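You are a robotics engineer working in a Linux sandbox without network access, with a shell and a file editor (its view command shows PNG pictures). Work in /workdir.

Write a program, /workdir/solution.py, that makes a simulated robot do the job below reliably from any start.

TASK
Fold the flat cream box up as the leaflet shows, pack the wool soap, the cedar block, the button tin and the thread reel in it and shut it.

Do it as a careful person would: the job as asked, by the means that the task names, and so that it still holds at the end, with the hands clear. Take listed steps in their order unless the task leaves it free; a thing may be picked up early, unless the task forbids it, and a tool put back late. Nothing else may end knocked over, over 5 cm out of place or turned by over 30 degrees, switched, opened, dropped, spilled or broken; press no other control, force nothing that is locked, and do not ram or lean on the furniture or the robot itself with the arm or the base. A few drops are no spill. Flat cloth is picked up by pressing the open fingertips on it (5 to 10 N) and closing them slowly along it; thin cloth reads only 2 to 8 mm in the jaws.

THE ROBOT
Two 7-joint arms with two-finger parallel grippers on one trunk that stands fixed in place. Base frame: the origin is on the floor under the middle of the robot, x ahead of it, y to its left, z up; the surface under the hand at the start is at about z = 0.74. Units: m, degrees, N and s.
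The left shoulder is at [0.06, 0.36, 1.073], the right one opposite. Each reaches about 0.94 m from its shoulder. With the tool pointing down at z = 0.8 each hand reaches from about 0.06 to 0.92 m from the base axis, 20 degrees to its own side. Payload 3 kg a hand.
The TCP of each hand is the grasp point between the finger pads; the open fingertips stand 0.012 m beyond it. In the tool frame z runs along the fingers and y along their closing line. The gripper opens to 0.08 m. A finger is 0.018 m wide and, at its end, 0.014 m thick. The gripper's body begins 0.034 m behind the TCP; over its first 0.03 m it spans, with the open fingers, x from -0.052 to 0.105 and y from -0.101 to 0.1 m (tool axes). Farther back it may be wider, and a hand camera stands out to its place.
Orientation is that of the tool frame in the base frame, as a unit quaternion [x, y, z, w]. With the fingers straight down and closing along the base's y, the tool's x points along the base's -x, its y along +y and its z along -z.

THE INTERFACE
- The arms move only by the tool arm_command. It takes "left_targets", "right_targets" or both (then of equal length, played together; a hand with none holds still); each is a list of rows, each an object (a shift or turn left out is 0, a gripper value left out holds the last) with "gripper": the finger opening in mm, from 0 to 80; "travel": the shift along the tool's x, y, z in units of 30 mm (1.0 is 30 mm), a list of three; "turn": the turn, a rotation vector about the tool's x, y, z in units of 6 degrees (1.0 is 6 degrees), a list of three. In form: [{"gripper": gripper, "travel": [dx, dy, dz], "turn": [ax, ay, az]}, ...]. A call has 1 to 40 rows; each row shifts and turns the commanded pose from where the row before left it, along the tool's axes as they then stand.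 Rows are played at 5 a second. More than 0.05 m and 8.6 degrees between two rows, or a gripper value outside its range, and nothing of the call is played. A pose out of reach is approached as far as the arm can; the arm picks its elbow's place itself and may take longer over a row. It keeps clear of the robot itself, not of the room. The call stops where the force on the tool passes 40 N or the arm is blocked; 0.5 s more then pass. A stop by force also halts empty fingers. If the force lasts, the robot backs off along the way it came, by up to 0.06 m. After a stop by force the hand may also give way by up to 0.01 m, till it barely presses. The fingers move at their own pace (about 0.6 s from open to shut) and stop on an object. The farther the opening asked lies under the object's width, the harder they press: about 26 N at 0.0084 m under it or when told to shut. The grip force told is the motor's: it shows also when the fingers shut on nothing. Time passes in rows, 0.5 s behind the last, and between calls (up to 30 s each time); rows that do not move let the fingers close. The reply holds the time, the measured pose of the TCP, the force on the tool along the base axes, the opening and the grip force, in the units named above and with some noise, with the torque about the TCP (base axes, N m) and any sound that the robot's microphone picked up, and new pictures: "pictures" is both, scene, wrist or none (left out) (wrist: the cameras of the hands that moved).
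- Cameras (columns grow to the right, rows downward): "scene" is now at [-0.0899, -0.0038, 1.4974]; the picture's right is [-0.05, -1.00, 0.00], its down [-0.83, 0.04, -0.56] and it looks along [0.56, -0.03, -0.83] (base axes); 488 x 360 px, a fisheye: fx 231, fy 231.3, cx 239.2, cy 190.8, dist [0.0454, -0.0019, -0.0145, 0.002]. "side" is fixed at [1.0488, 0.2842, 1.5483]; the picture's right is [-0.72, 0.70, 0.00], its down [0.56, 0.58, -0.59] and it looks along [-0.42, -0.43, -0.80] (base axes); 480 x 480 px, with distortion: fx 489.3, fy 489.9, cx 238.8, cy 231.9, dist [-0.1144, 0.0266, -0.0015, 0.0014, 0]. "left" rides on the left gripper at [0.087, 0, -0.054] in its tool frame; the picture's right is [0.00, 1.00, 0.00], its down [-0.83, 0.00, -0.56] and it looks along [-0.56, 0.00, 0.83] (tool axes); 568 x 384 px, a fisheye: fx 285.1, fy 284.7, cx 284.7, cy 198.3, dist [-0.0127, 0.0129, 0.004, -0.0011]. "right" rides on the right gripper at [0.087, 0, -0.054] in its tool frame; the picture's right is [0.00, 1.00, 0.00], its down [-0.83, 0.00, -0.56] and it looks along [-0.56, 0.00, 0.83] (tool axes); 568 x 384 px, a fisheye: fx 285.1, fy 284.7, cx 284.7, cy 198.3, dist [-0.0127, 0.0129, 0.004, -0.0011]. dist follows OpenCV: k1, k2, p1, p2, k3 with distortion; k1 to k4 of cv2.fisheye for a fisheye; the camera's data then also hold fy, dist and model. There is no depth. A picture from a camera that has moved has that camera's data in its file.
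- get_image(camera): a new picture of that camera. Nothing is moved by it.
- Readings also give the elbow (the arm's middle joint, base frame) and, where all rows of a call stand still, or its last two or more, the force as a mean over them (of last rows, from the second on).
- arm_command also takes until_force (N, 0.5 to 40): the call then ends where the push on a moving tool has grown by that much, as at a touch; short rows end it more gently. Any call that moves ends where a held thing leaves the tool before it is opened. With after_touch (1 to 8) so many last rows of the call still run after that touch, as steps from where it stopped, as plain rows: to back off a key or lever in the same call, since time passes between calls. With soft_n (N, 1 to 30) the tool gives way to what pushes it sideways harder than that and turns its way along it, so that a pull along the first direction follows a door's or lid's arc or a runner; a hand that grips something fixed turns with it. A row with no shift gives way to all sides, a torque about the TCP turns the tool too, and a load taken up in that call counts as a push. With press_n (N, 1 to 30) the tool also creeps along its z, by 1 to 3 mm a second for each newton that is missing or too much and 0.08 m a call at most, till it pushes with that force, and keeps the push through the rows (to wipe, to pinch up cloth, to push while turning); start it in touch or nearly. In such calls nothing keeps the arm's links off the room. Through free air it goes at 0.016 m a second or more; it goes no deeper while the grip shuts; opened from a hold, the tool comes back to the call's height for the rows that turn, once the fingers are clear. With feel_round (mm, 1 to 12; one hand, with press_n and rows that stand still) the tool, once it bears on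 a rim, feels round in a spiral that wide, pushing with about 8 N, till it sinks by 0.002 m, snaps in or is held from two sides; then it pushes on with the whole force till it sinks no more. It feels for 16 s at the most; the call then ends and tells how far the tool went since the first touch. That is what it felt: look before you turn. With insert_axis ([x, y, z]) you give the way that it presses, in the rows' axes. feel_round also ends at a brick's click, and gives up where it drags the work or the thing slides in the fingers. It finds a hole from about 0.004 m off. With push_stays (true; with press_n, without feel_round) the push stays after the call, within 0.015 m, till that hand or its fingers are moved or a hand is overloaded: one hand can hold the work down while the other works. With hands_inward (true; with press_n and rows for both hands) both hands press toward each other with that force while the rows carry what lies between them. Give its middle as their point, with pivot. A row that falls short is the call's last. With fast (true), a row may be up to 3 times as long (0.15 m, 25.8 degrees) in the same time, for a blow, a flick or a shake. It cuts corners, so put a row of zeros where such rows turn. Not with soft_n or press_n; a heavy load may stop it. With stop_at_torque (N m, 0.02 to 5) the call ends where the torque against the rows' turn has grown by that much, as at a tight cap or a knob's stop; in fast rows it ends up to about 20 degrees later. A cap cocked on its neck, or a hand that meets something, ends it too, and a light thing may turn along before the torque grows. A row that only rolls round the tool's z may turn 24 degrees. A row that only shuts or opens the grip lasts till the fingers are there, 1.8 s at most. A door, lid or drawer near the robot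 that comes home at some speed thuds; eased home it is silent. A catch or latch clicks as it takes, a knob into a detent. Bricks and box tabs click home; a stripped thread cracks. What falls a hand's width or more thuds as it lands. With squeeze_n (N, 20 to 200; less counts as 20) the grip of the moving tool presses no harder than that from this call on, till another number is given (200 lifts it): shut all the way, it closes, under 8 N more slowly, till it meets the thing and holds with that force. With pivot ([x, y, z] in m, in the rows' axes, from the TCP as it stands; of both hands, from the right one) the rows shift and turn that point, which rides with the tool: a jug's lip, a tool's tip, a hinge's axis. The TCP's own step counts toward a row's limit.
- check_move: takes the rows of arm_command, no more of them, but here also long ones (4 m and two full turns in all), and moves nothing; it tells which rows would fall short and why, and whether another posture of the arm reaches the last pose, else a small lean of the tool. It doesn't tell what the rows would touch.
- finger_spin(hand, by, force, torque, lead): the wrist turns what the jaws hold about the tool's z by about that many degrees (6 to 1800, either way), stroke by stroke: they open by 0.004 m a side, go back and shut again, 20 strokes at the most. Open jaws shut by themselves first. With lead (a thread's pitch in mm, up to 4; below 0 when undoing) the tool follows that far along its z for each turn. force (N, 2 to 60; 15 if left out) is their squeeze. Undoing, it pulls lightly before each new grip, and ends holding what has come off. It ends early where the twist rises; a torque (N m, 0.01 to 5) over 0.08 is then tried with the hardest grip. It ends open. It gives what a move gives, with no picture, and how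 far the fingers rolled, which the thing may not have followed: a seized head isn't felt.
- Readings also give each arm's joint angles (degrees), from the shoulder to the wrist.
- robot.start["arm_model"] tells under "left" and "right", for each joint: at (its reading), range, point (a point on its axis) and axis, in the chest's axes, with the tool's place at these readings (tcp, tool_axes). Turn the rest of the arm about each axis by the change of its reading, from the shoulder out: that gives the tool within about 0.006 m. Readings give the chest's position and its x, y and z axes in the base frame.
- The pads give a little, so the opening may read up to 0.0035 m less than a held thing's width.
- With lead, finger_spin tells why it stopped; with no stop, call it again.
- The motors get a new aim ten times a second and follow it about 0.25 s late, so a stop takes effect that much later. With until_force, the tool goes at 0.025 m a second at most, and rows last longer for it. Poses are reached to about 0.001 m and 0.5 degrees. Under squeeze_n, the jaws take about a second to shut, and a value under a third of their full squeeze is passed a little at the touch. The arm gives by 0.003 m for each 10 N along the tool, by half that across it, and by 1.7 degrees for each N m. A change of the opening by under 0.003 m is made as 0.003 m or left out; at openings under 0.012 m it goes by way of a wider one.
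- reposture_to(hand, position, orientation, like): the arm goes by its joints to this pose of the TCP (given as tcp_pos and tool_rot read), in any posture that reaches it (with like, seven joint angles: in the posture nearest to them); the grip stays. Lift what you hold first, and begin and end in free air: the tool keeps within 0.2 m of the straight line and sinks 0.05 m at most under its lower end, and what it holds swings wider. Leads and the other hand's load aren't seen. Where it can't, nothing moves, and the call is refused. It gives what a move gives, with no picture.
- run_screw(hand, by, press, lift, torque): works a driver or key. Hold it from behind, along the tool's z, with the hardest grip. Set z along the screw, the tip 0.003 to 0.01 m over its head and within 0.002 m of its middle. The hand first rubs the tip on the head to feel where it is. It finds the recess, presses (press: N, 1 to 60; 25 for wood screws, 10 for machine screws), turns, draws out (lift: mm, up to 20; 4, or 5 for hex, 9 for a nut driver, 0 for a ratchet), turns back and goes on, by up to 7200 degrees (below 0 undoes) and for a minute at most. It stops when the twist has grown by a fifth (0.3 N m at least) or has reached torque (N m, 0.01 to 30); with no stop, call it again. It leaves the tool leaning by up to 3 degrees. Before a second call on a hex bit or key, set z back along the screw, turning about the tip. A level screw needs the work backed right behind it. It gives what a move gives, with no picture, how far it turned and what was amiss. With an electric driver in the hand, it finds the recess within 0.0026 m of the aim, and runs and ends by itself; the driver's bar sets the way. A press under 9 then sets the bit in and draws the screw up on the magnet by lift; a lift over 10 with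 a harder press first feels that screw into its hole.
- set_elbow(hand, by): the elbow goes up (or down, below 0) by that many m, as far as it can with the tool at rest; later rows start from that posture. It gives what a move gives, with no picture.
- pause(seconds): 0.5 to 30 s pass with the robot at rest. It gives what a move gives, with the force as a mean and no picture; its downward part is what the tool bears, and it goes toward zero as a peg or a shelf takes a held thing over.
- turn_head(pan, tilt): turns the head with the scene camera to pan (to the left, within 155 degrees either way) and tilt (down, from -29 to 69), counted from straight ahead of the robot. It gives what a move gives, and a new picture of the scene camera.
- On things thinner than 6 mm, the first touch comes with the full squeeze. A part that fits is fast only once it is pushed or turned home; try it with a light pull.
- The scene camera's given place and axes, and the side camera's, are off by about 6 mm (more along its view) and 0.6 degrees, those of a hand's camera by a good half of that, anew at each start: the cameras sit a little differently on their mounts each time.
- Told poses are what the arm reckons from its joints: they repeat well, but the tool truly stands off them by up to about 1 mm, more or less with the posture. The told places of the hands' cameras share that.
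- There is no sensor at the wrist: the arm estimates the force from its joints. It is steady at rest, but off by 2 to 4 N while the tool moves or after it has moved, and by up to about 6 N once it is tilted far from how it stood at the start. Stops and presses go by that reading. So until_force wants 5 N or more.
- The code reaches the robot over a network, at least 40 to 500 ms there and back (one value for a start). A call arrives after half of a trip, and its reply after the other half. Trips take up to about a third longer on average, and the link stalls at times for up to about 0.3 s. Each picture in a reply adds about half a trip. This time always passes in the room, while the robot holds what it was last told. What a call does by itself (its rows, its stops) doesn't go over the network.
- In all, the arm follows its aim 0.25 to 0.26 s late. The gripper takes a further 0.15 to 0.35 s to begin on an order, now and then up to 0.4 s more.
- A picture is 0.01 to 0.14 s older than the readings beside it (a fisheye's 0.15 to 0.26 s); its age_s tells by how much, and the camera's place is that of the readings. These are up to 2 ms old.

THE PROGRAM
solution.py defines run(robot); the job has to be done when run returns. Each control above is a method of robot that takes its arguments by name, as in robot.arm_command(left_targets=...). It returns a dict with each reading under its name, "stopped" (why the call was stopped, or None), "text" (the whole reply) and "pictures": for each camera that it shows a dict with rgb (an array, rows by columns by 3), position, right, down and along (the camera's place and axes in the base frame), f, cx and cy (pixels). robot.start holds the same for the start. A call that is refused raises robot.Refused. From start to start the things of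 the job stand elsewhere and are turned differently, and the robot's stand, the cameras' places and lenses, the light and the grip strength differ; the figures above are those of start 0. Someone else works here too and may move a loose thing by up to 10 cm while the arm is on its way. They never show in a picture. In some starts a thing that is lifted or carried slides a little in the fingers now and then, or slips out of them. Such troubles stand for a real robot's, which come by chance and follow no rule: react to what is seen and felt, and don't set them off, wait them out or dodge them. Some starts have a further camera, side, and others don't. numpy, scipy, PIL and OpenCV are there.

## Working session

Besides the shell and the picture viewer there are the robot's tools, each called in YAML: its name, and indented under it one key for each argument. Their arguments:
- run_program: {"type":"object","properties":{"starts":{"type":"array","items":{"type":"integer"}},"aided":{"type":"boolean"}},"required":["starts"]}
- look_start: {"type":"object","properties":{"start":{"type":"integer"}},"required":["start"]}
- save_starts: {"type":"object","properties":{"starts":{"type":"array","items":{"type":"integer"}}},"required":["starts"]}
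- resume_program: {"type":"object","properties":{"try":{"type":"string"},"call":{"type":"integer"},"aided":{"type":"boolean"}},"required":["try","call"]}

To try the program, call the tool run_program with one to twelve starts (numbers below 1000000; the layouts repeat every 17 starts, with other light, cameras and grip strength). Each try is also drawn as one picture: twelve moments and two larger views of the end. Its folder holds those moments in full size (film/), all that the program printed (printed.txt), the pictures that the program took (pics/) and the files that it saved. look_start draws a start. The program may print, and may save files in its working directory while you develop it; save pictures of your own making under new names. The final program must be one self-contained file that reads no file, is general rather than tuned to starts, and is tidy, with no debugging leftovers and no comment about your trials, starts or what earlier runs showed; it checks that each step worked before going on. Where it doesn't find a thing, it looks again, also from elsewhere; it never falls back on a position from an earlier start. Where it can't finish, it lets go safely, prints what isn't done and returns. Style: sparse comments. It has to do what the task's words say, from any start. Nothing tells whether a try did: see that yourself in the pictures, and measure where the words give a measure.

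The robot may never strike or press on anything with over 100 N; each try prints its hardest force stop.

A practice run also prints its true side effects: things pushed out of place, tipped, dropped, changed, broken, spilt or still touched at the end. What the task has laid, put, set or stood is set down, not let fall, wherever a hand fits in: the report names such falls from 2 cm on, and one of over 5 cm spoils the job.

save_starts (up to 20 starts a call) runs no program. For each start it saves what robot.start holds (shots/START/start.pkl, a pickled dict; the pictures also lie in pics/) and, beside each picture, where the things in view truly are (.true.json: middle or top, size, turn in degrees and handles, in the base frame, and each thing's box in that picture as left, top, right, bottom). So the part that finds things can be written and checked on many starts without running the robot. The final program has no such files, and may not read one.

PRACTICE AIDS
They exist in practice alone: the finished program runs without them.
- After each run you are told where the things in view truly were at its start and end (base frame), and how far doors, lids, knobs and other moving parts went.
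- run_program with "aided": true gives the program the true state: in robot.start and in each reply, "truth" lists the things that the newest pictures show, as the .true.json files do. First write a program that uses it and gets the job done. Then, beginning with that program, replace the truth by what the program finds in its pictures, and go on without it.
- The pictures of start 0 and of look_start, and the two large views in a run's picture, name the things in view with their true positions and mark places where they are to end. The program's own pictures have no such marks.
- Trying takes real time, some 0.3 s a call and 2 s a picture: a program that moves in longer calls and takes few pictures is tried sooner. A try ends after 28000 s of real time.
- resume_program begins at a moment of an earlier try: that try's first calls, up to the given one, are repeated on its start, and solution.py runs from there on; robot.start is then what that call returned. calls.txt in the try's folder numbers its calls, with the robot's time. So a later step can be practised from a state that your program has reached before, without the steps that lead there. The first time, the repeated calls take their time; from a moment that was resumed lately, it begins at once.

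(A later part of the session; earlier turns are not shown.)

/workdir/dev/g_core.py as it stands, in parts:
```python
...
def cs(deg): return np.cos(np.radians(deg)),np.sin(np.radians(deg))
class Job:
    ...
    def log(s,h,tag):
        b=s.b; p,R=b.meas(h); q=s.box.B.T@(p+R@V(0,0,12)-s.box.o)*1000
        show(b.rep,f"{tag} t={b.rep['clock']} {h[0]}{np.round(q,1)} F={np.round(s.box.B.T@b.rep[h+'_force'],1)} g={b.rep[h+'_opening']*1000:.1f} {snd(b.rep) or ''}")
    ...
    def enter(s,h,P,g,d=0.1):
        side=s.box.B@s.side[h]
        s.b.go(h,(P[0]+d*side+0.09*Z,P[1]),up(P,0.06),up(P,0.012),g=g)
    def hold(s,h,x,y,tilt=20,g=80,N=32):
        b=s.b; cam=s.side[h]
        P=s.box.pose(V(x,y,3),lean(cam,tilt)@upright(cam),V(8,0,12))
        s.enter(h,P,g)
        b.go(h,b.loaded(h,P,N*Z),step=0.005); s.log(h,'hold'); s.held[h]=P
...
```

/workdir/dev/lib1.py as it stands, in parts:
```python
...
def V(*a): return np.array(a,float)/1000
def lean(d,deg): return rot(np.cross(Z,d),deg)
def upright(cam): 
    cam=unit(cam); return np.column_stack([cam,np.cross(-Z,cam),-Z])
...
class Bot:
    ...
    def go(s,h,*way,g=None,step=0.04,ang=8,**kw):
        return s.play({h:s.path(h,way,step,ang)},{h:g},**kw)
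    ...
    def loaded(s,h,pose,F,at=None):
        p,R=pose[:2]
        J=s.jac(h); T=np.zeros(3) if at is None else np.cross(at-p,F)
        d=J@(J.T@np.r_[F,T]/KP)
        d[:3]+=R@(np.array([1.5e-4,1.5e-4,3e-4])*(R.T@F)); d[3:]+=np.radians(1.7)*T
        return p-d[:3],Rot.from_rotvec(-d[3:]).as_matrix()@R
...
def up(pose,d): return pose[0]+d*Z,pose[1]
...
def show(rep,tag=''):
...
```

```bash
cd /workdir/dev; cat lib1.py; echo ------; cat g_core.py; echo ------; cat m.py
```

```text
import numpy as np, cv2, json, pickle, builtins
from scipy.spatial.transform import Rotation as Rot
np.set_printoptions(precision=4, suppress=True)
def print(*a,**k):
    with open('log.txt','a') as f: builtins.print(*a,file=f,**k)
X,Y,Z=np.eye(3)
def unit(v):
    v=np.asarray(v,float); return v/np.linalg.norm(v)
def rot(axis,deg): return Rot.from_rotvec(unit(axis)*np.radians(deg)).as_matrix()
def V(*a): return np.array(a,float)/1000
def lean(d,deg): return rot(np.cross(Z,d),deg)
def upright(cam): 
    cam=unit(cam); return np.column_stack([cam,np.cross(-Z,cam),-Z])
DOWN=upright(-X)
CAM_P=np.array([0.087,0,-0.054]); CAM_R=np.column_stack([[0,1,0],[-0.8264,0,-0.5631],[-0.5631,0,0.8264]])
KP=np.array([4500,4500,3500,3500,2000,2000,2000.])
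HANDS=('left','right')
def line(a,b,step=0.04,ang=8):
    rv=Rot.from_matrix(a[1].T@b[1]).as_rotvec()
    n=max(1,int(np.ceil(max(np.linalg.norm(b[0]-a[0])/step,np.degrees(np.linalg.norm(rv))/ang))))
    return [(a[0]+(b[0]-a[0])*k/n,a[1]@Rot.from_rotvec(rv*k/n).as_matrix())+(tuple(b[2:]) if k==1 else ()) for k in range(1,n+1)]
def grip(pose,g): return pose[0],pose[1],g
class Abort(Exception): pass
def hand_boxes(g):
    a=g/2
    B=[(-9,9,a,a+12,-6,12),(-10.5,10.5,a+4,a+26,-34,-6),(-9,9,-a-12,-a,-6,12),(-10.5,10.5,-a-26,-a-4,-34,-6),
       (-21,21,-100,100,-55,-34),(-31,31,-104,104,-100,-55),(-52,-28,-17,17,-83,-45),(66,109,-17,17,-92,-50),(25,75,-6,6,-95,-68),
       (-42,42,-42,42,-290,-107),(-30,30,-95,95,-160,-107)]
    return np.array(B,float).reshape(-1,3,2)/1000
def hand_points(g):
    out=[]
    for b in hand_boxes(g):
        out.append(np.stack(np.meshgrid(*[np.linspace(lo,hi,max(2,int((hi-lo)/0.012)+1)) for lo,hi in b]),-1).reshape(-1,3))
    return np.vstack(out)
def hand_gap(A,ga,B,gb):
    best=1
    for (P,gp),(Q,gq) in (((A,ga),(B,gb)),((B,gb),(A,ga))):
        pts=(hand_points(gp)@P[1].T+P[0]-Q[0])@Q[1]; bx=hand_boxes(gq)
        d=np.maximum(bx[None,:,:,0]-pts[:,None],pts[:,None]-bx[None,:,:,1])
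        best=min(best,(np.linalg.norm(np.maximum(d,0),axis=2)+np.minimum(d.max(2),0)).min())
    return best*1000
class Bot:
    def clear(s,paths,g):
        n=len(next(iter(paths.values()))); gs={h:g.get(h) if g.get(h) is not None else s.rep[h+'_opening']*1000 for h in HANDS}; m=[]
        for i in sorted(set(range(0,n,2))|{n-1}):
            P={h:paths[h][i] if h in paths else s.meas(h) for h in HANDS}
            if np.linalg.norm(P['left'][0]-P['right'][0])<0.26: m.append((round(hand_gap(P['left'],gs['left'],P['right'],gs['right'])),i))
        if m and min(m)[0]<12:
            print('   gap',min(m),'of',n)
            if min(m)[0]<0: raise Abort()
    def __init__(s,robot):
        s.r=robot; s.rep=robot.start; s.aim={h:s.meas(h) for h in HANDS}
    def meas(s,h):
        return np.array(s.rep[h+'_tcp_pos']),Rot.from_quat(s.rep[h+'_tool_rot']).as_matrix()
    def sync(s,h): s.aim[h]=s.meas(h)
    def rows(s,start,poses,g=None):
        p,R=start; out=[]
        for q,Q,*w in poses:
            out.append({'travel':(R.T@(q-p)/0.03).tolist(),'turn':(np.degrees(Rot.from_matrix(R.T@Q).as_rotvec())/6).tolist()}); p,R=q,Q
            if w and w[0] is not None: out[-1]['gripper']=float(np.clip(w[0],0,80))
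        if g is not None: out[0]['gripper']=float(g)
        return out
    def path(s,h,way,step=0.04,ang=8):
        out=[]; a=s.aim[h]
        for w in way: out+=line(a,w,step,ang); a=w
        return out
    def play(s,paths,g={},**kw):
        n=max(len(v) for v in paths.values())
        paths={h:v+[v[-1]]*(n-len(v)) for h,v in paths.items()}
        for i in range(0,n,40):
            s.clear({h:v[i:i+40] for h,v in paths.items()},g)
            args={h+'_targets':s.rows(s.aim[h],v[i:i+40],g.get(h) if i==0 else None) for h,v in paths.items()}
            s.rep=rep=s.r.arm_command(**args,**kw)
            for h,v in paths.items(): s.aim[h]=v[i:i+40][-1][:2]
            short=[l for l in rep['text'].split('\n') if 'out of reach' in l]
            if rep['stopped'] or short:
                print('STOP',(rep['stopped'] or '')[:400],short)
                for h in paths: s.sync(h)
                if 'until_force' not in kw: raise Abort()
                break
        return rep
    def go(s,h,*way,g=None,step=0.04,ang=8,**kw):
        return s.play({h:s.path(h,way,step,ang)},{h:g},**kw)
    def jac(s,h):
        m=ARM[h]
        q=np.array(s.rep[h+'_joint angles']); R=np.eye(3); t=np.zeros(3); ax=[]; pt=[]
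        for a,p,d in zip(m['axis'],m['point'],q-np.array(m['at'])):
            a,p=R@np.array(a),R@np.array(p)+t; ax.append(a); pt.append(p)
            S=rot(a,d); R,t=S@R,S@(t-p)+p
        tcp=R@np.array(m['tcp'])+t
        return np.array([np.r_[np.cross(a,tcp-p),a] for a,p in zip(ax,pt)]).T
    def loaded(s,h,pose,F,at=None):
        p,R=pose[:2]
        J=s.jac(h); T=np.zeros(3) if at is None else np.cross(at-p,F)
        d=J@(J.T@np.r_[F,T]/KP)
        d[:3]+=R@(np.array([1.5e-4,1.5e-4,3e-4])*(R.T@F)); d[3:]+=np.radians(1.7)*T
        return p-d[:3],Rot.from_rotvec(-d[3:]).as_matrix()@R
def cam_pose(pos,along,right):
    a=unit(along); r=unit(np.asarray(right,float)-np.dot(right,a)*a)
    R=np.column_stack([r,np.cross(a,r),a])@CAM_R.T
    return np.asarray(pos)-R@CAM_P,R
def up(pose,d): return pose[0]+d*Z,pose[1]
class Box:
    def __init__(s,rep): s.set(rep)
    def set(s,rep):
        T={t['name']:t for t in rep['truth']}
        t=T['flat cream box']; s.B=rot(Z,t['yaw']); s.o=np.array([t['centre'][0],t['centre'][1],0.7402])
    def w(s,p): return s.o+s.B@p
    def pose(s,p,R,pt): return s.w(p-R@pt),s.B@R
def show(rep,tag=''):
    s=[]
    for t in rep.get('truth',[]):
        n=t['name'].replace('flat cream box','').strip()
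        n=n.replace('right ','R').replace('left ','L').replace('front ear','fe').replace('back ear','be').replace('lid wing','wing').replace(' wall','').replace('wall ','').replace('lid flap','flap')
        if 'now' in t:
            if abs(t['now'])>0.5: s.append(f"{n}={t['now']:.1f}")
        elif n=='': s.insert(0,f"box={t['centre']} {t['yaw']} t{t['tilt']}")
    print(tag,'|',', '.join(s[:1]+sorted(s[1:])))
def snd(rep):
    return [l[:150] for l in rep['text'].split('\n') if not l.startswith(('left_','right_','clock','chest','head','left joints','right joints','stops so'))]
def st(b,h,tag=''):
    r=b.rep; p,R=b.meas(h)
    print(tag,h[0],'t',r['clock'],'err',np.round((p-b.aim[h][0])*1000,1),np.round(np.degrees(Rot.from_matrix(R@b.aim[h][1].T).as_rotvec()),1),'F',r[h+'_force'],'g',r[h+'_opening'],r[h+'_finger_force'],snd(r) or '')
ARM={'left': {'at': [6.88, 8.25, 5.47, 110.44, -0.9, 61.35, 12.72], 'range': [[-164.0, 164.0], [-99.0, 99.0], [-164.0, 164.0], [6.0, 174.0], [-164.0, 164.0], [-33.0, 179.0], [-209.0, 119.0]], 'point': [[0.06, 0.36, 0.0], [0.06, 0.36, 0.0], [0.105, 0.3546, 0.3127], [0.1848, 0.337, 0.3009], [0.5524, 0.2554, 0.1892], [0.5524, 0.2554, 0.1892], [0.6382, 0.236, 0.0822]], 'axis': [[0.0, 0.0, -1.0], [0.1198, 0.9928, 0.0], [-0.1425, 0.0172, -0.9896], [0.2129, 0.977, -0.0137], [-0.856, 0.1933, 0.4795], [0.2203, 0.9754, 0.0], [0.0, 0.0, 1.0]], 'slides': [False, False, False, False, False, False, False], 'tcp': [0.6382, 0.236, -0.0178], 'tool_axes': [[-1.0, 0.0001, 0.0], [0.0001, 1.0, 0.0], [0.0, 0.0, -1.0]]}, 'right': {'at': [5.24, -15.75, 4.75, 151.3, 1.81, 44.42, 8.6], 'range': [[-164.0, 164.0], [-99.0, 99.0], [-164.0, 164.0], [6.0, 174.0], [-164.0, 164.0], [-33.0, 179.0], [-209.0, 119.0]], 'point': [[0.06, -0.36, 0.0], [0.06, -0.36, 0.0], [-0.0254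, -0.3678, 0.3041], [0.0528, -0.3538, 0.3265], [0.3764, -0.3028, 0.1098], [0.3764, -0.3028, 0.1098], [0.4634, -0.2897, 0.0028]], 'axis': [[0.0, 0.0, 1.0], [-0.0914, 0.9958, 0.0], [-0.2702, -0.0248, 0.9625], [-0.1704, 0.9851, -0.0225], [0.6921, 0.1035, -0.7144], [-0.1481, 0.989, -0.0003], [-0.0001, -0.0003, -1.0]], 'slides': [False, False, False, False, False, False, False], 'tcp': [0.4634, -0.2898, -0.0972], 'tool_axes': [[-1.0, 0.0015, 0.0001], [0.0015, 1.0, -0.0003], [-0.0001, -0.0003, -1.0]]}}
------
def truth_angles(rep):
    return {t['name'][15:]:t['now'] for t in rep.get('truth',[]) if 'now' in t}
def cs(deg): return np.cos(np.radians(deg)),np.sin(np.radians(deg))
class Job:
    def __init__(s,robot):
        s.b=Bot(robot); s.box=Box(robot.start); s.held={}
        s.F,s.K=HANDS if (s.box.B@Y)[1]<0 else HANDS[::-1]
        s.side={s.F:-Y,s.K:Y}
    def log(s,h,tag):
        b=s.b; p,R=b.meas(h); q=s.box.B.T@(p+R@V(0,0,12)-s.box.o)*1000
        show(b.rep,f"{tag} t={b.rep['clock']} {h[0]}{np.round(q,1)} F={np.round(s.box.B.T@b.rep[h+'_force'],1)} g={b.rep[h+'_opening']*1000:.1f} {snd(b.rep) or ''}")
    def look(s,pic='both'):
        h=s.F; s.b.go(h,s.b.aim[h],pictures=pic); s.box.set(s.b.rep); s.ang=truth_angles(s.b.rep)
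    def park(s,h,d=150,z=130):
        b=s.b; p,R=b.aim[h]; q=s.box.B.T@(p-s.box.o)*1000
        top=(s.box.w(V(q[0],q[1],max(q[2],75))),R)
        return [top,(s.box.w(V(q[0]*0.5,q[1]+d*s.side[h][1],z)),R)]
    def enter(s,h,P,g,d=0.1):
        side=s.box.B@s.side[h]
        s.b.go(h,(P[0]+d*side+0.09*Z,P[1]),up(P,0.06),up(P,0.012),g=g)
    def hold(s,h,x,y,tilt=20,g=80,N=32):
        b=s.b; cam=s.side[h]
        P=s.box.pose(V(x,y,3),lean(cam,tilt)@upright(cam),V(8,0,12))
        s.enter(h,P,g)
        b.go(h,b.loaded(h,P,N*Z),step=0.005); s.log(h,'hold'); s.held[h]=P
    def unhold(s,h,away=True):
        b=s.b; P=s.held.pop(h)
        b.go(h,up(P,0.003),up(P,0.06),step=0.02)
        if away: b.go(h,*s.park(h))
    def fold(s,h,cam,hinge,out,L,name,top,dwell=4,Fr=9,give=0.35):
        b,box=s.b,s.box
        R0=upright(cam); pt=V(0,-12*np.sign(R0[:,1]@out),12)
        def pose(q,al): return box.pose(hinge+out*q[0]/1000+Z*q[1]/1000,lean(out,al)@R0,pt)
        def face(th,r=L):
            c,n=cs(th); return np.array([r*c+1.5*n,1.5+r*n-1.5*c])
        def edge(th,al,F,drop=0,N=0):
            c,n=cs(th); q=face(th,L-F*give)-drop*np.array(cs(90-al))
            return b.loaded(h,pose(q,al),box.B@(out*c+Z*n)*F+N*Z)
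        P=pose((L+4,0),-3); s.enter(h,P,0)
        b.go(h,up(P,0.002),b.loaded(h,P,3*Z),step=0.005); s.log(h,'down')
        b.go(h,edge(0,-3,Fr,N=3),step=0.003); s.log(h,'push')
        b.go(h,*[edge(th,np.interp(th,[10,45],[-3,8]),Fr) for th in range(6,43,6)]); s.log(h,'lifted')
        b.go(h,pose((L+4,22),5),pose((L+6,12),0),pictures='wrist'); s.log(h,'rest')
        box.set(b.rep); t0=truth_angles(b.rep)[name]; d0=max(face(t0)[1]-1,0)
        way=[pose((L+4,1),0),edge(t0,0,8,d0)]
        for th in np.arange(t0+7,85,7):
            way.append(edge(th,np.interp(th,[t0,45,60,90],[0,10,10,0]),np.interp(th,[35,70],[8,0]),np.interp(th,[45,75],[d0,0.28*L])))
        way+=[pose(face(th,0.72*L),0) for th in np.linspace(92,top,int((top-92)/10)+2)]
        b.go(h,*way,*[way[-1]]*(5*dwell)); s.log(h,'over')
        b.go(h,*[pose(face(th,0.72*L),0) for th in np.linspace(top,60,6)],pose((L*0.8,55),0),pictures='wrist'); s.log(h,'done')
        box.set(b.rep)
    def ear(s,h,sx,sy,top=155,dwell=3):
        b,box=s.b,s.box
        c,n=cs(truth_angles(b.rep).get(('right' if sx>0 else 'left')+' side',78))
        w=sx*c*X+n*Z; inward=-sx*n*X+c*Z
        R=lean(sy*Y,10)@upright(sy*Y)
        def pose(psi,gap=0,z=21):
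            c,n=cs(psi); d=sy*c*Y+n*inward; m=-sy*n*Y+c*inward
            r=np.interp(psi,[0,90,150],[25,28,27])
            p=V(81.3*sx,63*sy,1.5)+(w*27+d*r-m*(1.5+gap+12*abs(m[0])+8.5*abs(m[1])))/1000
            corner=np.array([12*np.clip(m[0]*2,-1,1),8.5*np.clip(m[1]*2,-1,1),0])
            p-=d*(corner@d)/1000; p[2]=z/1000
            return box.pose(p,R,V(0,0,12))
        P=pose(-8,6)
        b.go(h,up(b.aim[h],max(0,P[0][2]+0.05-b.aim[h][0][2])),up(P,0.05),g=0)
        way=[pose(a) for a in np.linspace(0,top,12)]
        b.go(h,P,*way,*[way[-1]]*(5*dwell),step=0.012); s.log(h,'ear')
        b.go(h,*[pose(a) for a in np.linspace(top,60,5)],pose(60,0,65),pictures='wrist'); s.log(h,'done')
        box.set(b.rep)
    def sides(s):
        W,H='right','left'; k=s.side[W][1]
        for sx in (1,-1):
            s.hold(H,-25*sx,-40*k)
            s.fold(W,s.side[W],V(81.3*sx,42*k,0),sx*X,38.2,('right' if sx>0 else 'left')+' side',144)
            s.b.go(W,*s.park(W)); s.unhold(H,False)
    def ears(s):
        s.hold(s.F,0,-58,tilt=14,g=70,N=20)
        for sx in (1,-1): s.ear(s.K,sx,1)
        s.unhold(s.F); s.look()
        s.hold(s.K,0,150,tilt=12,N=20)
        for sx in (1,-1): s.ear(s.F,sx,-1)
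        s.b.go(s.F,*s.park(s.F)); s.unhold(s.K); s.look()
    def ready(s):
        b=s.b
        b.play({h:b.path(h,[s.box.pose(s.side[h]*0.23+0.16*Z,upright(s.side[h]),V(0,0,0))]) for h in HANDS})
------
def run(robot):
    j=Job(robot)
    try:
        j.ready(); j.sides(); j.ears()
    except Abort: pass
    show(robot.get_image(camera='side'))
```

```bash
cd /workdir; ls runs; ls runs/023_start0; cat runs/023_start0/calls.txt; cat runs/023_start0/log.txt; cat dev/cam.py; cat dev/mont.py
```

```text
002_start0
003_start0
004_start0
005_start0
006_start0
007_start0
008_start0
009_start0
010_start0
011_start0
012_start0
013_start0
014_start0
015_start0
016_start0
017_start0
018_start0
019_start0
020_start0
021_start0
022_start0
023_start0
calls.txt
film
film.png
log.txt
pics
printed.txt
solution.py
1 3.0 s arm_command
2 5.4 s arm_command
3 7.2 s arm_command
4 9.8 s arm_command
5 11.3 s arm_command
6 12.7 s arm_command
7 14.8 s arm_command
8 15.9 s arm_command
9 24.5 s arm_command
10 26.5 s arm_command
11 29.1 s arm_command
12 30.6 s arm_command
13 32.8 s arm_command
14 34.4 s arm_command
15 38.0 s arm_command
16 39.5 s arm_command
17 40.9 s arm_command
18 43.0 s arm_command
19 44.1 s arm_command
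20 52.7 s arm_command
21 54.8 s arm_command
22 56.6 s arm_command
23 58.1 s arm_command
24 60.5 s arm_command
25 62.1 s arm_command
26 64.2 s arm_command
27 71.3 s arm_command
28 73.5 s arm_command
29 75.3 s arm_command
30 82.4 s arm_command
31 84.5 s arm_command
32 86.0 s arm_command
33 87.7 s arm_command
34 88.5 s arm_command
35 91.3 s arm_command
36 92.9 s arm_command
37 96.5 s arm_command
38 104.3 s arm_command
39 106.4 s arm_command
40 108.3 s arm_command
41 115.4 s arm_command
42 117.4 s arm_command
43 119.3 s arm_command
44 120.8 s arm_command
45 122.4 s arm_command
46 123.2 s arm_command
47 123.5 s get_image
hold t=7.2 l[-24.2 -33.    5.6] F=[ 5.7 -4.1 25.1] g=80.1  | box=[0.593, -0.021, 0.741] -175.0 t0
down t=11.3 r[136.   42.5   0.6] F=[-1.  -0.4  5.3] g=0.0  | box=[0.593, -0.021, 0.741] -175.0 t0
push t=12.7 r[131.7  42.2   0.7] F=[11.4 -1.1  9.5] g=0.0  | box=[0.594, -0.021, 0.741] -175.0 t0
lifted t=14.8 r[123.2  43.5  18.4] F=[8.5 3.3 1.4] g=0.0  | box=[0.597, -0.021, 0.741] -174.0 t0, Rside=30.2
rest t=15.9 r[137.4  42.3  12.1] F=[-0.1 -0.4 -0.4] g=0.0  | box=[0.597, -0.021, 0.741] -174.0 t0, Rside=9.4
over t=24.5 r[72.8 41.1 21.1] F=[ 4.7 -0.5  7. ] g=0.0  | box=[0.598, -0.021, 0.741] -174.0 t0, Rbe=-6.7, Rfe=-6.8, Rside=137.5
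done t=26.5 r[124.3  42.4  54.1] F=[0.  1.  1.9] g=0.0  | box=[0.598, -0.021, 0.741] -174.0 t0, Rbe=-0.8, Rfe=-0.8, Rside=78.6
hold t=34.4 l[ 25.4 -32.6   5.6] F=[ 5.9 -5.  28.6] g=80.1  | box=[0.597, -0.021, 0.741] -174.0 t0, Rbe=-0.8, Rfe=-0.8, Rside=74.7
down t=39.5 r[-135.4   42.     0.6] F=[ 2.6 -0.5  4.3] g=0.0  | box=[0.597, -0.021, 0.741] -174.0 t0, Rfe=-0.8, Rside=74.7
push t=40.9 r[-131.3   43.8    1. ] F=[-13.7   1.4   1.6] g=0.0  | box=[0.596, -0.021, 0.741] -174.0 t0, Rfe=-0.8, Rside=74.7
lifted t=43.0 r[-122.8   44.3   22.1] F=[-13.2   1.9   4.2] g=0.0  | box=[0.596, -0.022, 0.741] -174.0 t0, Lside=37.1, Rfe=-0.8, Rside=74.7
rest t=44.1 r[-137.7   41.4   12.4] F=[-1.7 -1.5  1.7] g=0.0  | box=[0.596, -0.022, 0.741] -174.0 t0, Lside=13.5, Rbe=-0.8, Rfe=-0.8, Rside=74.7
over t=52.7 r[-74.2  42.2  22.1] F=[-3.3  0.   6.1] g=0.0  | box=[0.596, -0.022, 0.741] -174.0 t0, Lbe=-4.3, Lfe=-4.3, Lside=136.4, Rfe=-0.8, Rside=74.7
done t=54.8 r[-123.6   41.9   53.9] F=[-2.2  1.4  1.3] g=0.0  | box=[0.596, -0.022, 0.741] -174.0 t0, Lbe=-1.0, Lfe=-0.9, Lside=78.1, Rbe=-0.8, Rfe=-0.8, Rside=74.7
hold t=62.1 l[  1.5 -50.5   4.3] F=[ 3.1  1.3 15.9] g=70.3  | box=[0.596, -0.022, 0.741] -174.0 t0, Lfe=-0.9, Lside=78.1, Rfe=-0.8, Rside=74.7
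ear t=71.3 r[63.9 46.4 20.7] F=[-2.2  1.7  2. ] g=0.0  | box=[0.596, -0.022, 0.741] -174.0 t0, Lfe=-0.9, Lside=78.1, Rbe=160.7, Rfe=-0.8, Rside=72.3
done t=73.5 r[77.3 86.2 65.1] F=[ 0.1  0.2 -0.6] g=0.0  | box=[0.596, -0.022, 0.741] -174.0 t0, Lfe=-0.9, Lside=78.1, Rbe=91.1, Rfe=-0.8, Rside=72.0
ear t=82.4 r[-62.6  47.1  21.1] F=[1.4 0.7 0.9] g=0.0  | box=[0.596, -0.022, 0.741] -174.0 t0, Lbe=158.1, Lfe=-0.9, Lside=71.7, Rfe=-0.8, Rside=72.0, front=0.6
done t=84.5 r[-76.1  86.9  65.1] F=[-0.6  0.1  1.9] g=0.0  | box=[0.596, -0.022, 0.741] -174.0 t0, Lbe=89.6, Lfe=-0.9, Lside=71.6, Rfe=-0.8, Rside=72.0, front=0.6
hold t=92.9 r[  0.1 142.1   4.5] F=[ 5.4 -1.9 17.3] g=79.4  | box=[0.596, -0.022, 0.742] -174.0 t0, Lbe=89.6, Lside=71.6, Rbe=91.0
ear t=104.3 l[ 62.6 -47.3  21. ] F=[ 0.4  0.1 -1.1] g=0.0  | box=[0.596, -0.022, 0.742] -174.0 t0, Lbe=89.6, Rfe=159.3, Rside=72.8, front=0.6
done t=106.4 l[ 76.7 -87.3  64.9] F=[ 0.6  0.3 -1.4] g=0.0  | box=[0.596, -0.022, 0.742] -174.0 t0, Lbe=89.6, Rbe=91.0, Rfe=90.7, Rside=72.4, front=0.6
ear t=115.4 l[-62.1 -47.8  21.4] F=[ 2.1 -0.3  1.2] g=0.0  | box=[0.596, -0.022, 0.742] -174.0 t0, Lbe=89.6, Lfe=155.3, Lside=73.6, front=0.6
done t=117.4 l[-75.  -87.5  65.7] F=[0.8 0.2 0.4] g=0.0  | box=[0.596, -0.022, 0.742] -174.0 t0, Lbe=89.6, Lfe=87.9, Lside=73.3, Rbe=91.0, front=0.6
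 | box=[0.596, -0.022, 0.742] -174.0 t0, Lfe=87.9, Rfe=90.7, front=0.6
import numpy as np, cv2, json
def load(path):
    c=json.load(open(path.replace('.png','.json')))
    c={k:(np.array(v) if isinstance(v,list) else v) for k,v in c.items()}
    c['rgb']=cv2.imread(path)[...,::-1].copy()
    return c
def project(c,P):
    d=np.asarray(P,float)-c['position']
    x,y,z=d@c['right'],d@c['down'],d@c['along']
    k=c['dist']
    if c['model']=='fisheye':
        r=np.hypot(x,y)+1e-12; t=np.arctan2(r,z); t2=t*t
        s=t*(1+t2*(k[0]+t2*(k[1]+t2*(k[2]+t2*k[3]))))/r
        u,v=x*s,y*s
    else:
        a,b=x/z,y/z; r2=a*a+b*b; s=1+r2*(k[0]+r2*(k[1]+r2*k[4]))
        u=a*s+2*k[2]*a*b+k[3]*(r2+2*a*a); v=b*s+k[2]*(r2+2*b*b)+2*k[3]*a*b
    return np.stack([c['cx']+c['f']*u,c['cy']+c['fy']*v],-1)
def ortho(c,o,ex,ey,xr,yr,res):
    xs=np.arange(xr[0],xr[1],res); ys=np.arange(yr[0],yr[1],res)
    P=np.asarray(o)+xs[None,:,None]*np.asarray(ex)+ys[:,None,None]*np.asarray(ey)
    uv=project(c,P).astype(np.float32)
    return cv2.remap(c['rgb'],uv[...,0],uv[...,1],cv2.INTER_CUBIC)
import sys,cv2,numpy as np,glob,os
# usage: mont.py run pattern [cols] [scale] [from] [to]
run=sorted(glob.glob('/workdir/runs/%s*'%sys.argv[1]))[0] if sys.argv[1]!='last' else sorted(glob.glob('/workdir/runs/*'),key=os.path.getmtime)[-1]
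fs=sorted(sum([glob.glob(run+'/'+('' if '/' in p else 'pics/')+p) for p in sys.argv[2].split(',')],[]))
fs=[f for f in fs if f.endswith('png') and not os.path.basename(f).startswith('000_')]
cols=int(sys.argv[3]) if len(sys.argv)>3 else 3
sc=float(sys.argv[4]) if len(sys.argv)>4 else 1
if len(sys.argv)>5: fs=fs[int(sys.argv[5]):int(sys.argv[6]) if len(sys.argv)>6 else None]
ims=[cv2.imread(f) for f in fs]
H=max(i.shape[0] for i in ims); Wd=max(i.shape[1] for i in ims)
out=[]
for f,i in zip(fs,ims):
    c=np.zeros((H,Wd,3),np.uint8); c[:i.shape[0],:i.shape[1]]=i
    c=cv2.resize(c,None,fx=sc,fy=sc,interpolation=cv2.INTER_CUBIC if sc>1 else cv2.INTER_AREA)
    cv2.putText(c,os.path.basename(f)[:-4],(5,18),0,0.6,(0,0,255),2); out.append(c)
while len(out)%cols: out.append(np.zeros_like(out[0]))
cv2.imwrite('/workdir/view/m.png',np.vstack([np.hstack(out[i:i+cols]) for i in range(0,len(out),cols)]))
print(run,len(fs))
```

View /workdir/runs/023_start0/film.png

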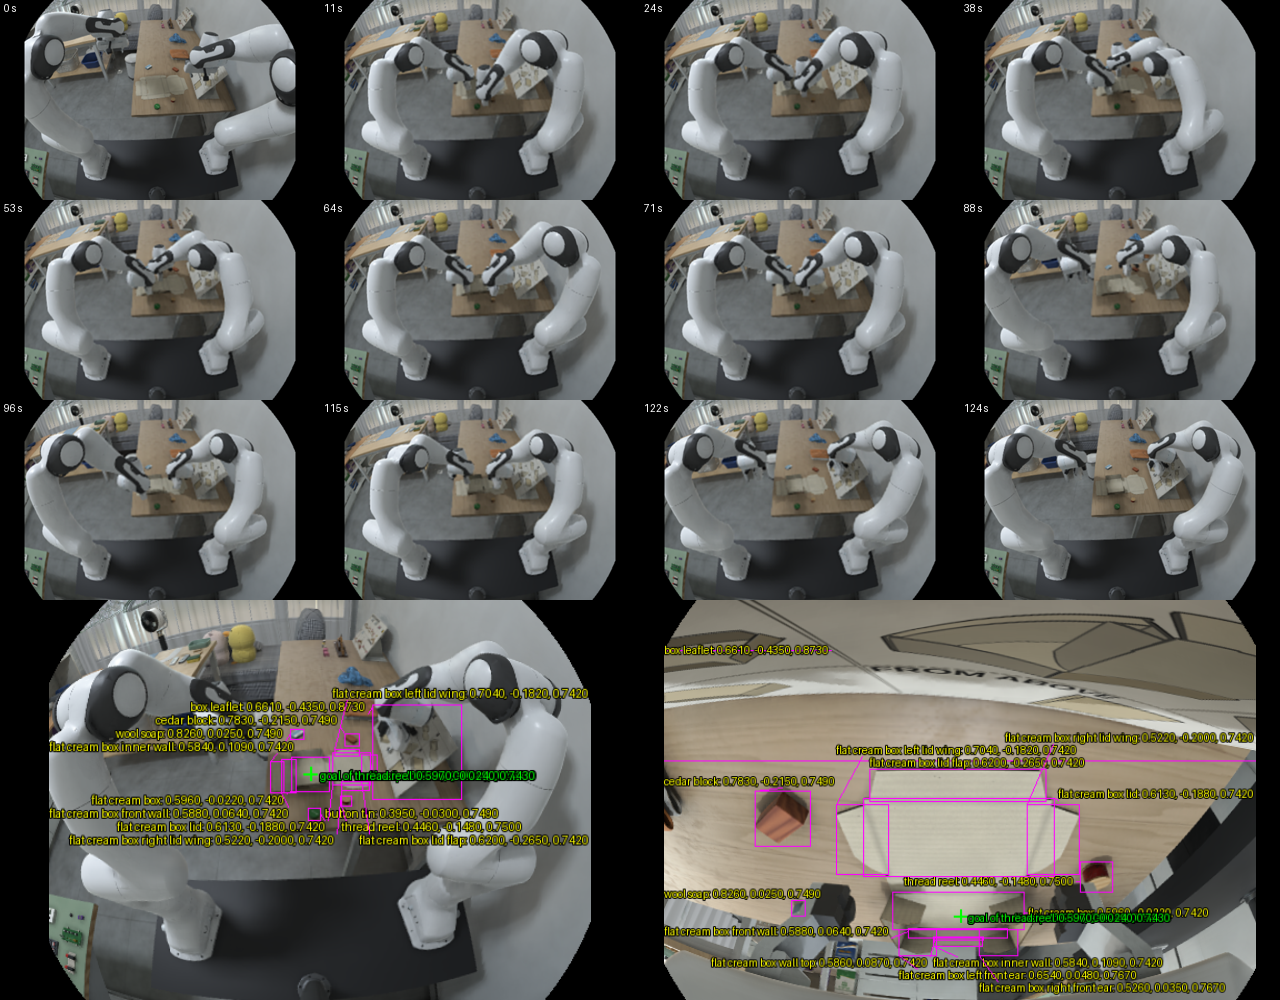

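View /workdir/start0/pics/000_scene.png

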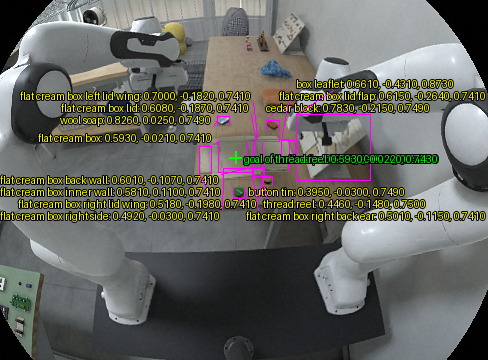

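View /workdir/start0/pics/000_side.png

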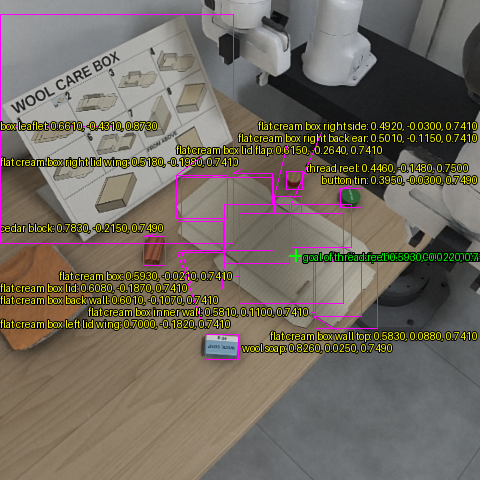

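```bash
cd /workdir/dev; cat > g_front.py <<'EOF'
def front(s):
    b,box=s.b,s.box; h=s.F; L=82; out=-Y; hinge=V(0,-66,0)
    s.hold(s.K,0,47,tilt=22,g=0,N=28)
    R0=upright(X*np.sign((box.B@X)[0])*-1)
    def pose(y,z,al=0,g=0): return box.pose(V(0,y,z),lean(out,al)@R0,V(0,(12+g/2)*np.sign(R0[1,1]),12))+(g,)
    def face(th,r=L):
        c,n=cs(th); return np.array([-66-r*c-1.5*n,1.5+r*n-1.5*c])
    def edge(th,al,F,drop=0,N=0):
        c,n=cs(th); q=face(th,L-F*0.35)-drop*np.array([-cs(90-al)[0],cs(90-al)[1]])
        return b.loaded(h,pose(*q,al),box.B@(out*c+Z*n)*F+N*Z)
    P=pose(-152,0,-3); s.enter(h,P,0,d=0.02)
    b.go(h,up(P,0.002),b.loaded(h,P,3*Z),step=0.005,pictures='wrist'); s.log(h,'down')
    Fr=6
    b.go(h,edge(0,-3,Fr,N=3),step=0.003); s.log(h,'push')
    for th in range(5,36,5):
        b.go(h,edge(th,np.interp(th,[10,45],[-3,8]),Fr),pictures='wrist' if th%15==5 else 'none'); s.log(h,'lifted')
    b.go(h,pose(-153,40,5),pose(-156,15,0),pictures='both'); s.log(h,'rest')
EOF
cat > m.py <<'EOF'
def run(robot):
    j=Job(robot)
    try:
        front(j)
    except Abort: pass
    show(robot.get_image(camera='side'))
EOF
cat lib1.py g_core.py g_front.py m.py > ../solution.py
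```

```text
(no output)
```

resume_program:
  try: "023_start0"
  call: 46
  aided: true

```text
start 0: the program ran to its end; ended at 141 s after 14 calls; force stops 0; side effects: care box is still touched; picture: runs/024_start0/film.png
truly, at the start (base frame, m): flat cream box middle [0.593, -0.021, 0.741], turned -175.0 degrees; wool soap middle [0.826, 0.025, 0.749], turned -48.0 degrees; flat cream box inside top [0.593, -0.022, 0.743], turned -175.0 degrees; cedar block middle [0.783, -0.215, 0.749], turned -140.0 degrees; button tin middle [0.395, -0.03, 0.749], turned 49.0 degrees; thread reel middle [0.446, -0.148, 0.75], turned 32.0 degrees; flat cream box right lid wing middle [0.518, -0.198, 0.741], turned to 0.0 degrees (shut 90.0, open 0.0); flat cream box lid flap middle [0.615, -0.264, 0.741], turned to 0.0 degrees (shut 90.0, open 0.0); box leaflet middle [0.661, -0.431, 0.873], turned -180.0 degrees; flat cream box lid middle [0.608, -0.187, 0.741], turned to -0.0 degrees (shut 90.0, open 0.0); flat cream box right back ear middle [0.501, -0.115, 0.741], turned to 0.0 degrees (shut 90.0, open 0.0); flat cream box back wall middle [0.601, -0.107, 0.741], turned to -0.0 degrees (shut 90.0, open 0.0); flat cream box inner wall middle [0.581, 0.11, 0.741], turned to 0.0 degrees (shut 90.0, open 0.0); flat cream box left lid wing middle [0.7, -0.182, 0.741], turned to 0.0 degrees (shut 90.0, open 0.0); flat cream box right side middle [0.492, -0.03, 0.741], turned to 0.0 degrees (shut 90.0, open 0.0); flat cream box wall top middle [0.583, 0.088, 0.741], turned to -0.0 degrees (shut 90.0, open 0.0)
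truly, at the end (base frame, m): flat cream box middle [0.598, -0.023, 0.741], turned -174.0 degrees; wool soap middle [0.826, 0.025, 0.749], turned -48.0 degrees; flat cream box inside top [0.598, -0.024, 0.743], turned -174.0 degrees; cedar block middle [0.783, -0.215, 0.749], turned -140.0 degrees; button tin middle [0.395, -0.03, 0.749], turned 49.0 degrees; thread reel middle [0.446, -0.148, 0.75], turned 32.0 degrees; flat cream box inner wall middle [0.585, 0.108, 0.747], turned to 0.0 degrees (shut 90.0, open 0.0); flat cream box back wall middle [0.606, -0.108, 0.741], turned to 0.0 degrees (shut 90.0, open 0.0); flat cream box wall top middle [0.587, 0.086, 0.745], turned to -0.3 degrees (shut 90.0, open 0.0); flat cream box right back ear middle [0.538, -0.092, 0.767], turned to 91.0 degrees (shut 90.0, open 0.0); flat cream box left back ear middle [0.669, -0.079, 0.766], turned to 89.6 degrees (shut 90.0, open 0.0); flat cream box front wall middle [0.589, 0.063, 0.743], turned to 4.7 degrees (shut 90.0, open 0.0); flat cream box right side middle [0.511, -0.031, 0.76], turned to 72.4 degrees (shut 90.0, open 0.0); flat cream box left side middle [0.684, -0.014, 0.76], turned to 73.3 degrees (shut 90.0, open 0.0); flat cream box right front ear middle [0.528, 0.034, 0.767], turned to 90.6 degrees (shut 90.0, open 0.0); flat cream box left front ear middle [0.655, 0.048, 0.767], turned to 87.9 degrees (shut 90.0, open 0.0)
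truly, parts that move: flat cream box right lid wing turns from 90 (shut) to 0 (open) degrees: 0 at the start, 0 to 0 on the way, 0 at the end; flat cream box lid flap turns from 90 (shut) to 0 (open) degrees: 0 at the start, 0 to 0 on the way, 0 at the end; flat cream box lid turns from 90 (shut) to 0 (open) degrees: -0 at the start, -0 to 0.1 on the way, 0 at the end; flat cream box right back ear turns from 90 (shut) to 0 (open) degrees: 0 at the start, -6.7 to 160.7 on the way, 91 at the end; flat cream box back wall turns from 90 (shut) to 0 (open) degrees: -0 at the start, -0 to -0 on the way, 0 at the end; flat cream box inner wall turns from 90 (shut) to 0 (open) degrees: 0 at the start, 0 to 11.4 on the way, 0 at the end; flat cream box left lid wing turns from 90 (shut) to 0 (open) degrees: 0 at the start, 0 to 0 on the way, 0 at the end; flat cream box right side turns from 90 (shut) to 0 (open) degrees: 0 at the start, 0 to 137.5 on the way, 72.4 at the end
```

```bash
cd /workdir; cat $(ls -dt runs/*|head -1)/log.txt; python3 dev/mont.py last '*left.png,*side.png,*right.png' 3 0.8
```

```text
hold t=127.4 r[ 1.3 39.6  5.9] F=[ 6.   1.4 25.8] g=0.0  | box=[0.597, -0.022, 0.741] -174.0 t0, Lbe=89.6, Lfe=87.9, Lside=73.3, Rbe=91.0, Rfe=90.7, Rside=72.4, front=0.6
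down t=132.5 l[   0.1 -163.6    0.7] F=[1.9 1.1 2.1] g=0.0  | box=[0.597, -0.022, 0.741] -174.0 t0, Lbe=89.6, Lfe=87.9, Lside=73.3, Rbe=91.0, Rfe=90.7, Rside=72.4, front=0.6
push t=133.8 l[  -0.1 -162.5    0.8] F=[  3.3 -14.7   4.5] g=0.0  | box=[0.597, -0.022, 0.741] -174.0 t0, Lbe=89.6, Lfe=87.9, Lside=73.3, Rbe=91.0, Rfe=90.7, Rside=72.4
lifted t=134.6 l[  -0.3 -161.5    7.4] F=[  2.8 -12.3   0.7] g=0.0  | box=[0.597, -0.022, 0.741] -174.0 t0, Lbe=89.6, Lfe=87.9, Lside=73.3, Rbe=91.0, Rfe=90.7, Rside=72.4, front=2.6, inner=2.3, top=2.7
lifted t=135.5 l[  -0.4 -159.6   13.8] F=[-0.5 -6.6 -1.1] g=0.0  | box=[0.597, -0.022, 0.741] -174.0 t0, Lbe=89.6, Lfe=87.9, Lside=73.3, Rbe=91.0, Rfe=90.7, Rside=72.4, front=6.0, inner=3.4, top=4.2
lifted t=136.3 l[  -0.6 -157.6   20.8] F=[ 4.2 -7.2  0. ] g=0.0  | box=[0.597, -0.022, 0.741] -174.0 t0, Lbe=89.6, Lfe=87.9, Lside=73.3, Rbe=91.0, Rfe=90.7, Rside=72.4, front=8.2, inner=6.5, top=7.5
lifted t=137.2 l[  -0.8 -155.6   26.5] F=[ 1.3 -5.8 -1.7] g=0.0  | box=[0.598, -0.022, 0.741] -174.0 t0, Lbe=89.6, Lfe=87.9, Lside=73.3, Rbe=91.0, Rfe=90.7, Rside=72.4, front=10.8, inner=8.4, top=9.5
lifted t=138.0 l[  -0.7 -152.4   33. ] F=[ 1.2 -6.2  0.7] g=0.0  | box=[0.598, -0.023, 0.741] -174.0 t0, Lbe=89.6, Lfe=87.9, Lside=73.3, Rbe=91.0, Rfe=90.7, Rside=72.4, front=13.7, inner=10.6, top=12.0
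lifted t=138.9 l[  -0.8 -149.4   38.5] F=[ 0.4 -6.5  1.2] g=0.0  | box=[0.598, -0.023, 0.741] -174.0 t0, Lbe=89.6, Lfe=87.9, Lside=73.3, Rbe=91.0, Rfe=90.7, Rside=72.4, front=17.8, inner=11.2, top=12.8
lifted t=139.8 l[  -0.8 -145.3   44.6] F=[ 2.8 -3.6  0. ] g=0.0  | box=[0.598, -0.023, 0.741] -174.0 t0, Lbe=89.6, Lfe=87.9, Lside=73.3, Rbe=91.0, Rfe=90.7, Rside=72.4, front=23.2, inner=11.4, top=12.9
rest t=141.1 l[  -0.7 -168.    16.1] F=[3.2 1.1 0.7] g=0.0  | box=[0.598, -0.023, 0.741] -174.0 t0, Lbe=89.6, Lfe=87.9, Lside=73.3, Rbe=91.0, Rfe=90.6, Rside=72.4, front=4.7
 | box=[0.598, -0.023, 0.741] -174.0 t0, Lbe=89.6, Lfe=87.9, Lside=73.3, Rbe=91.0, Rfe=90.6, Rside=72.4, front=4.7
/workdir/runs/024_start0 7
```

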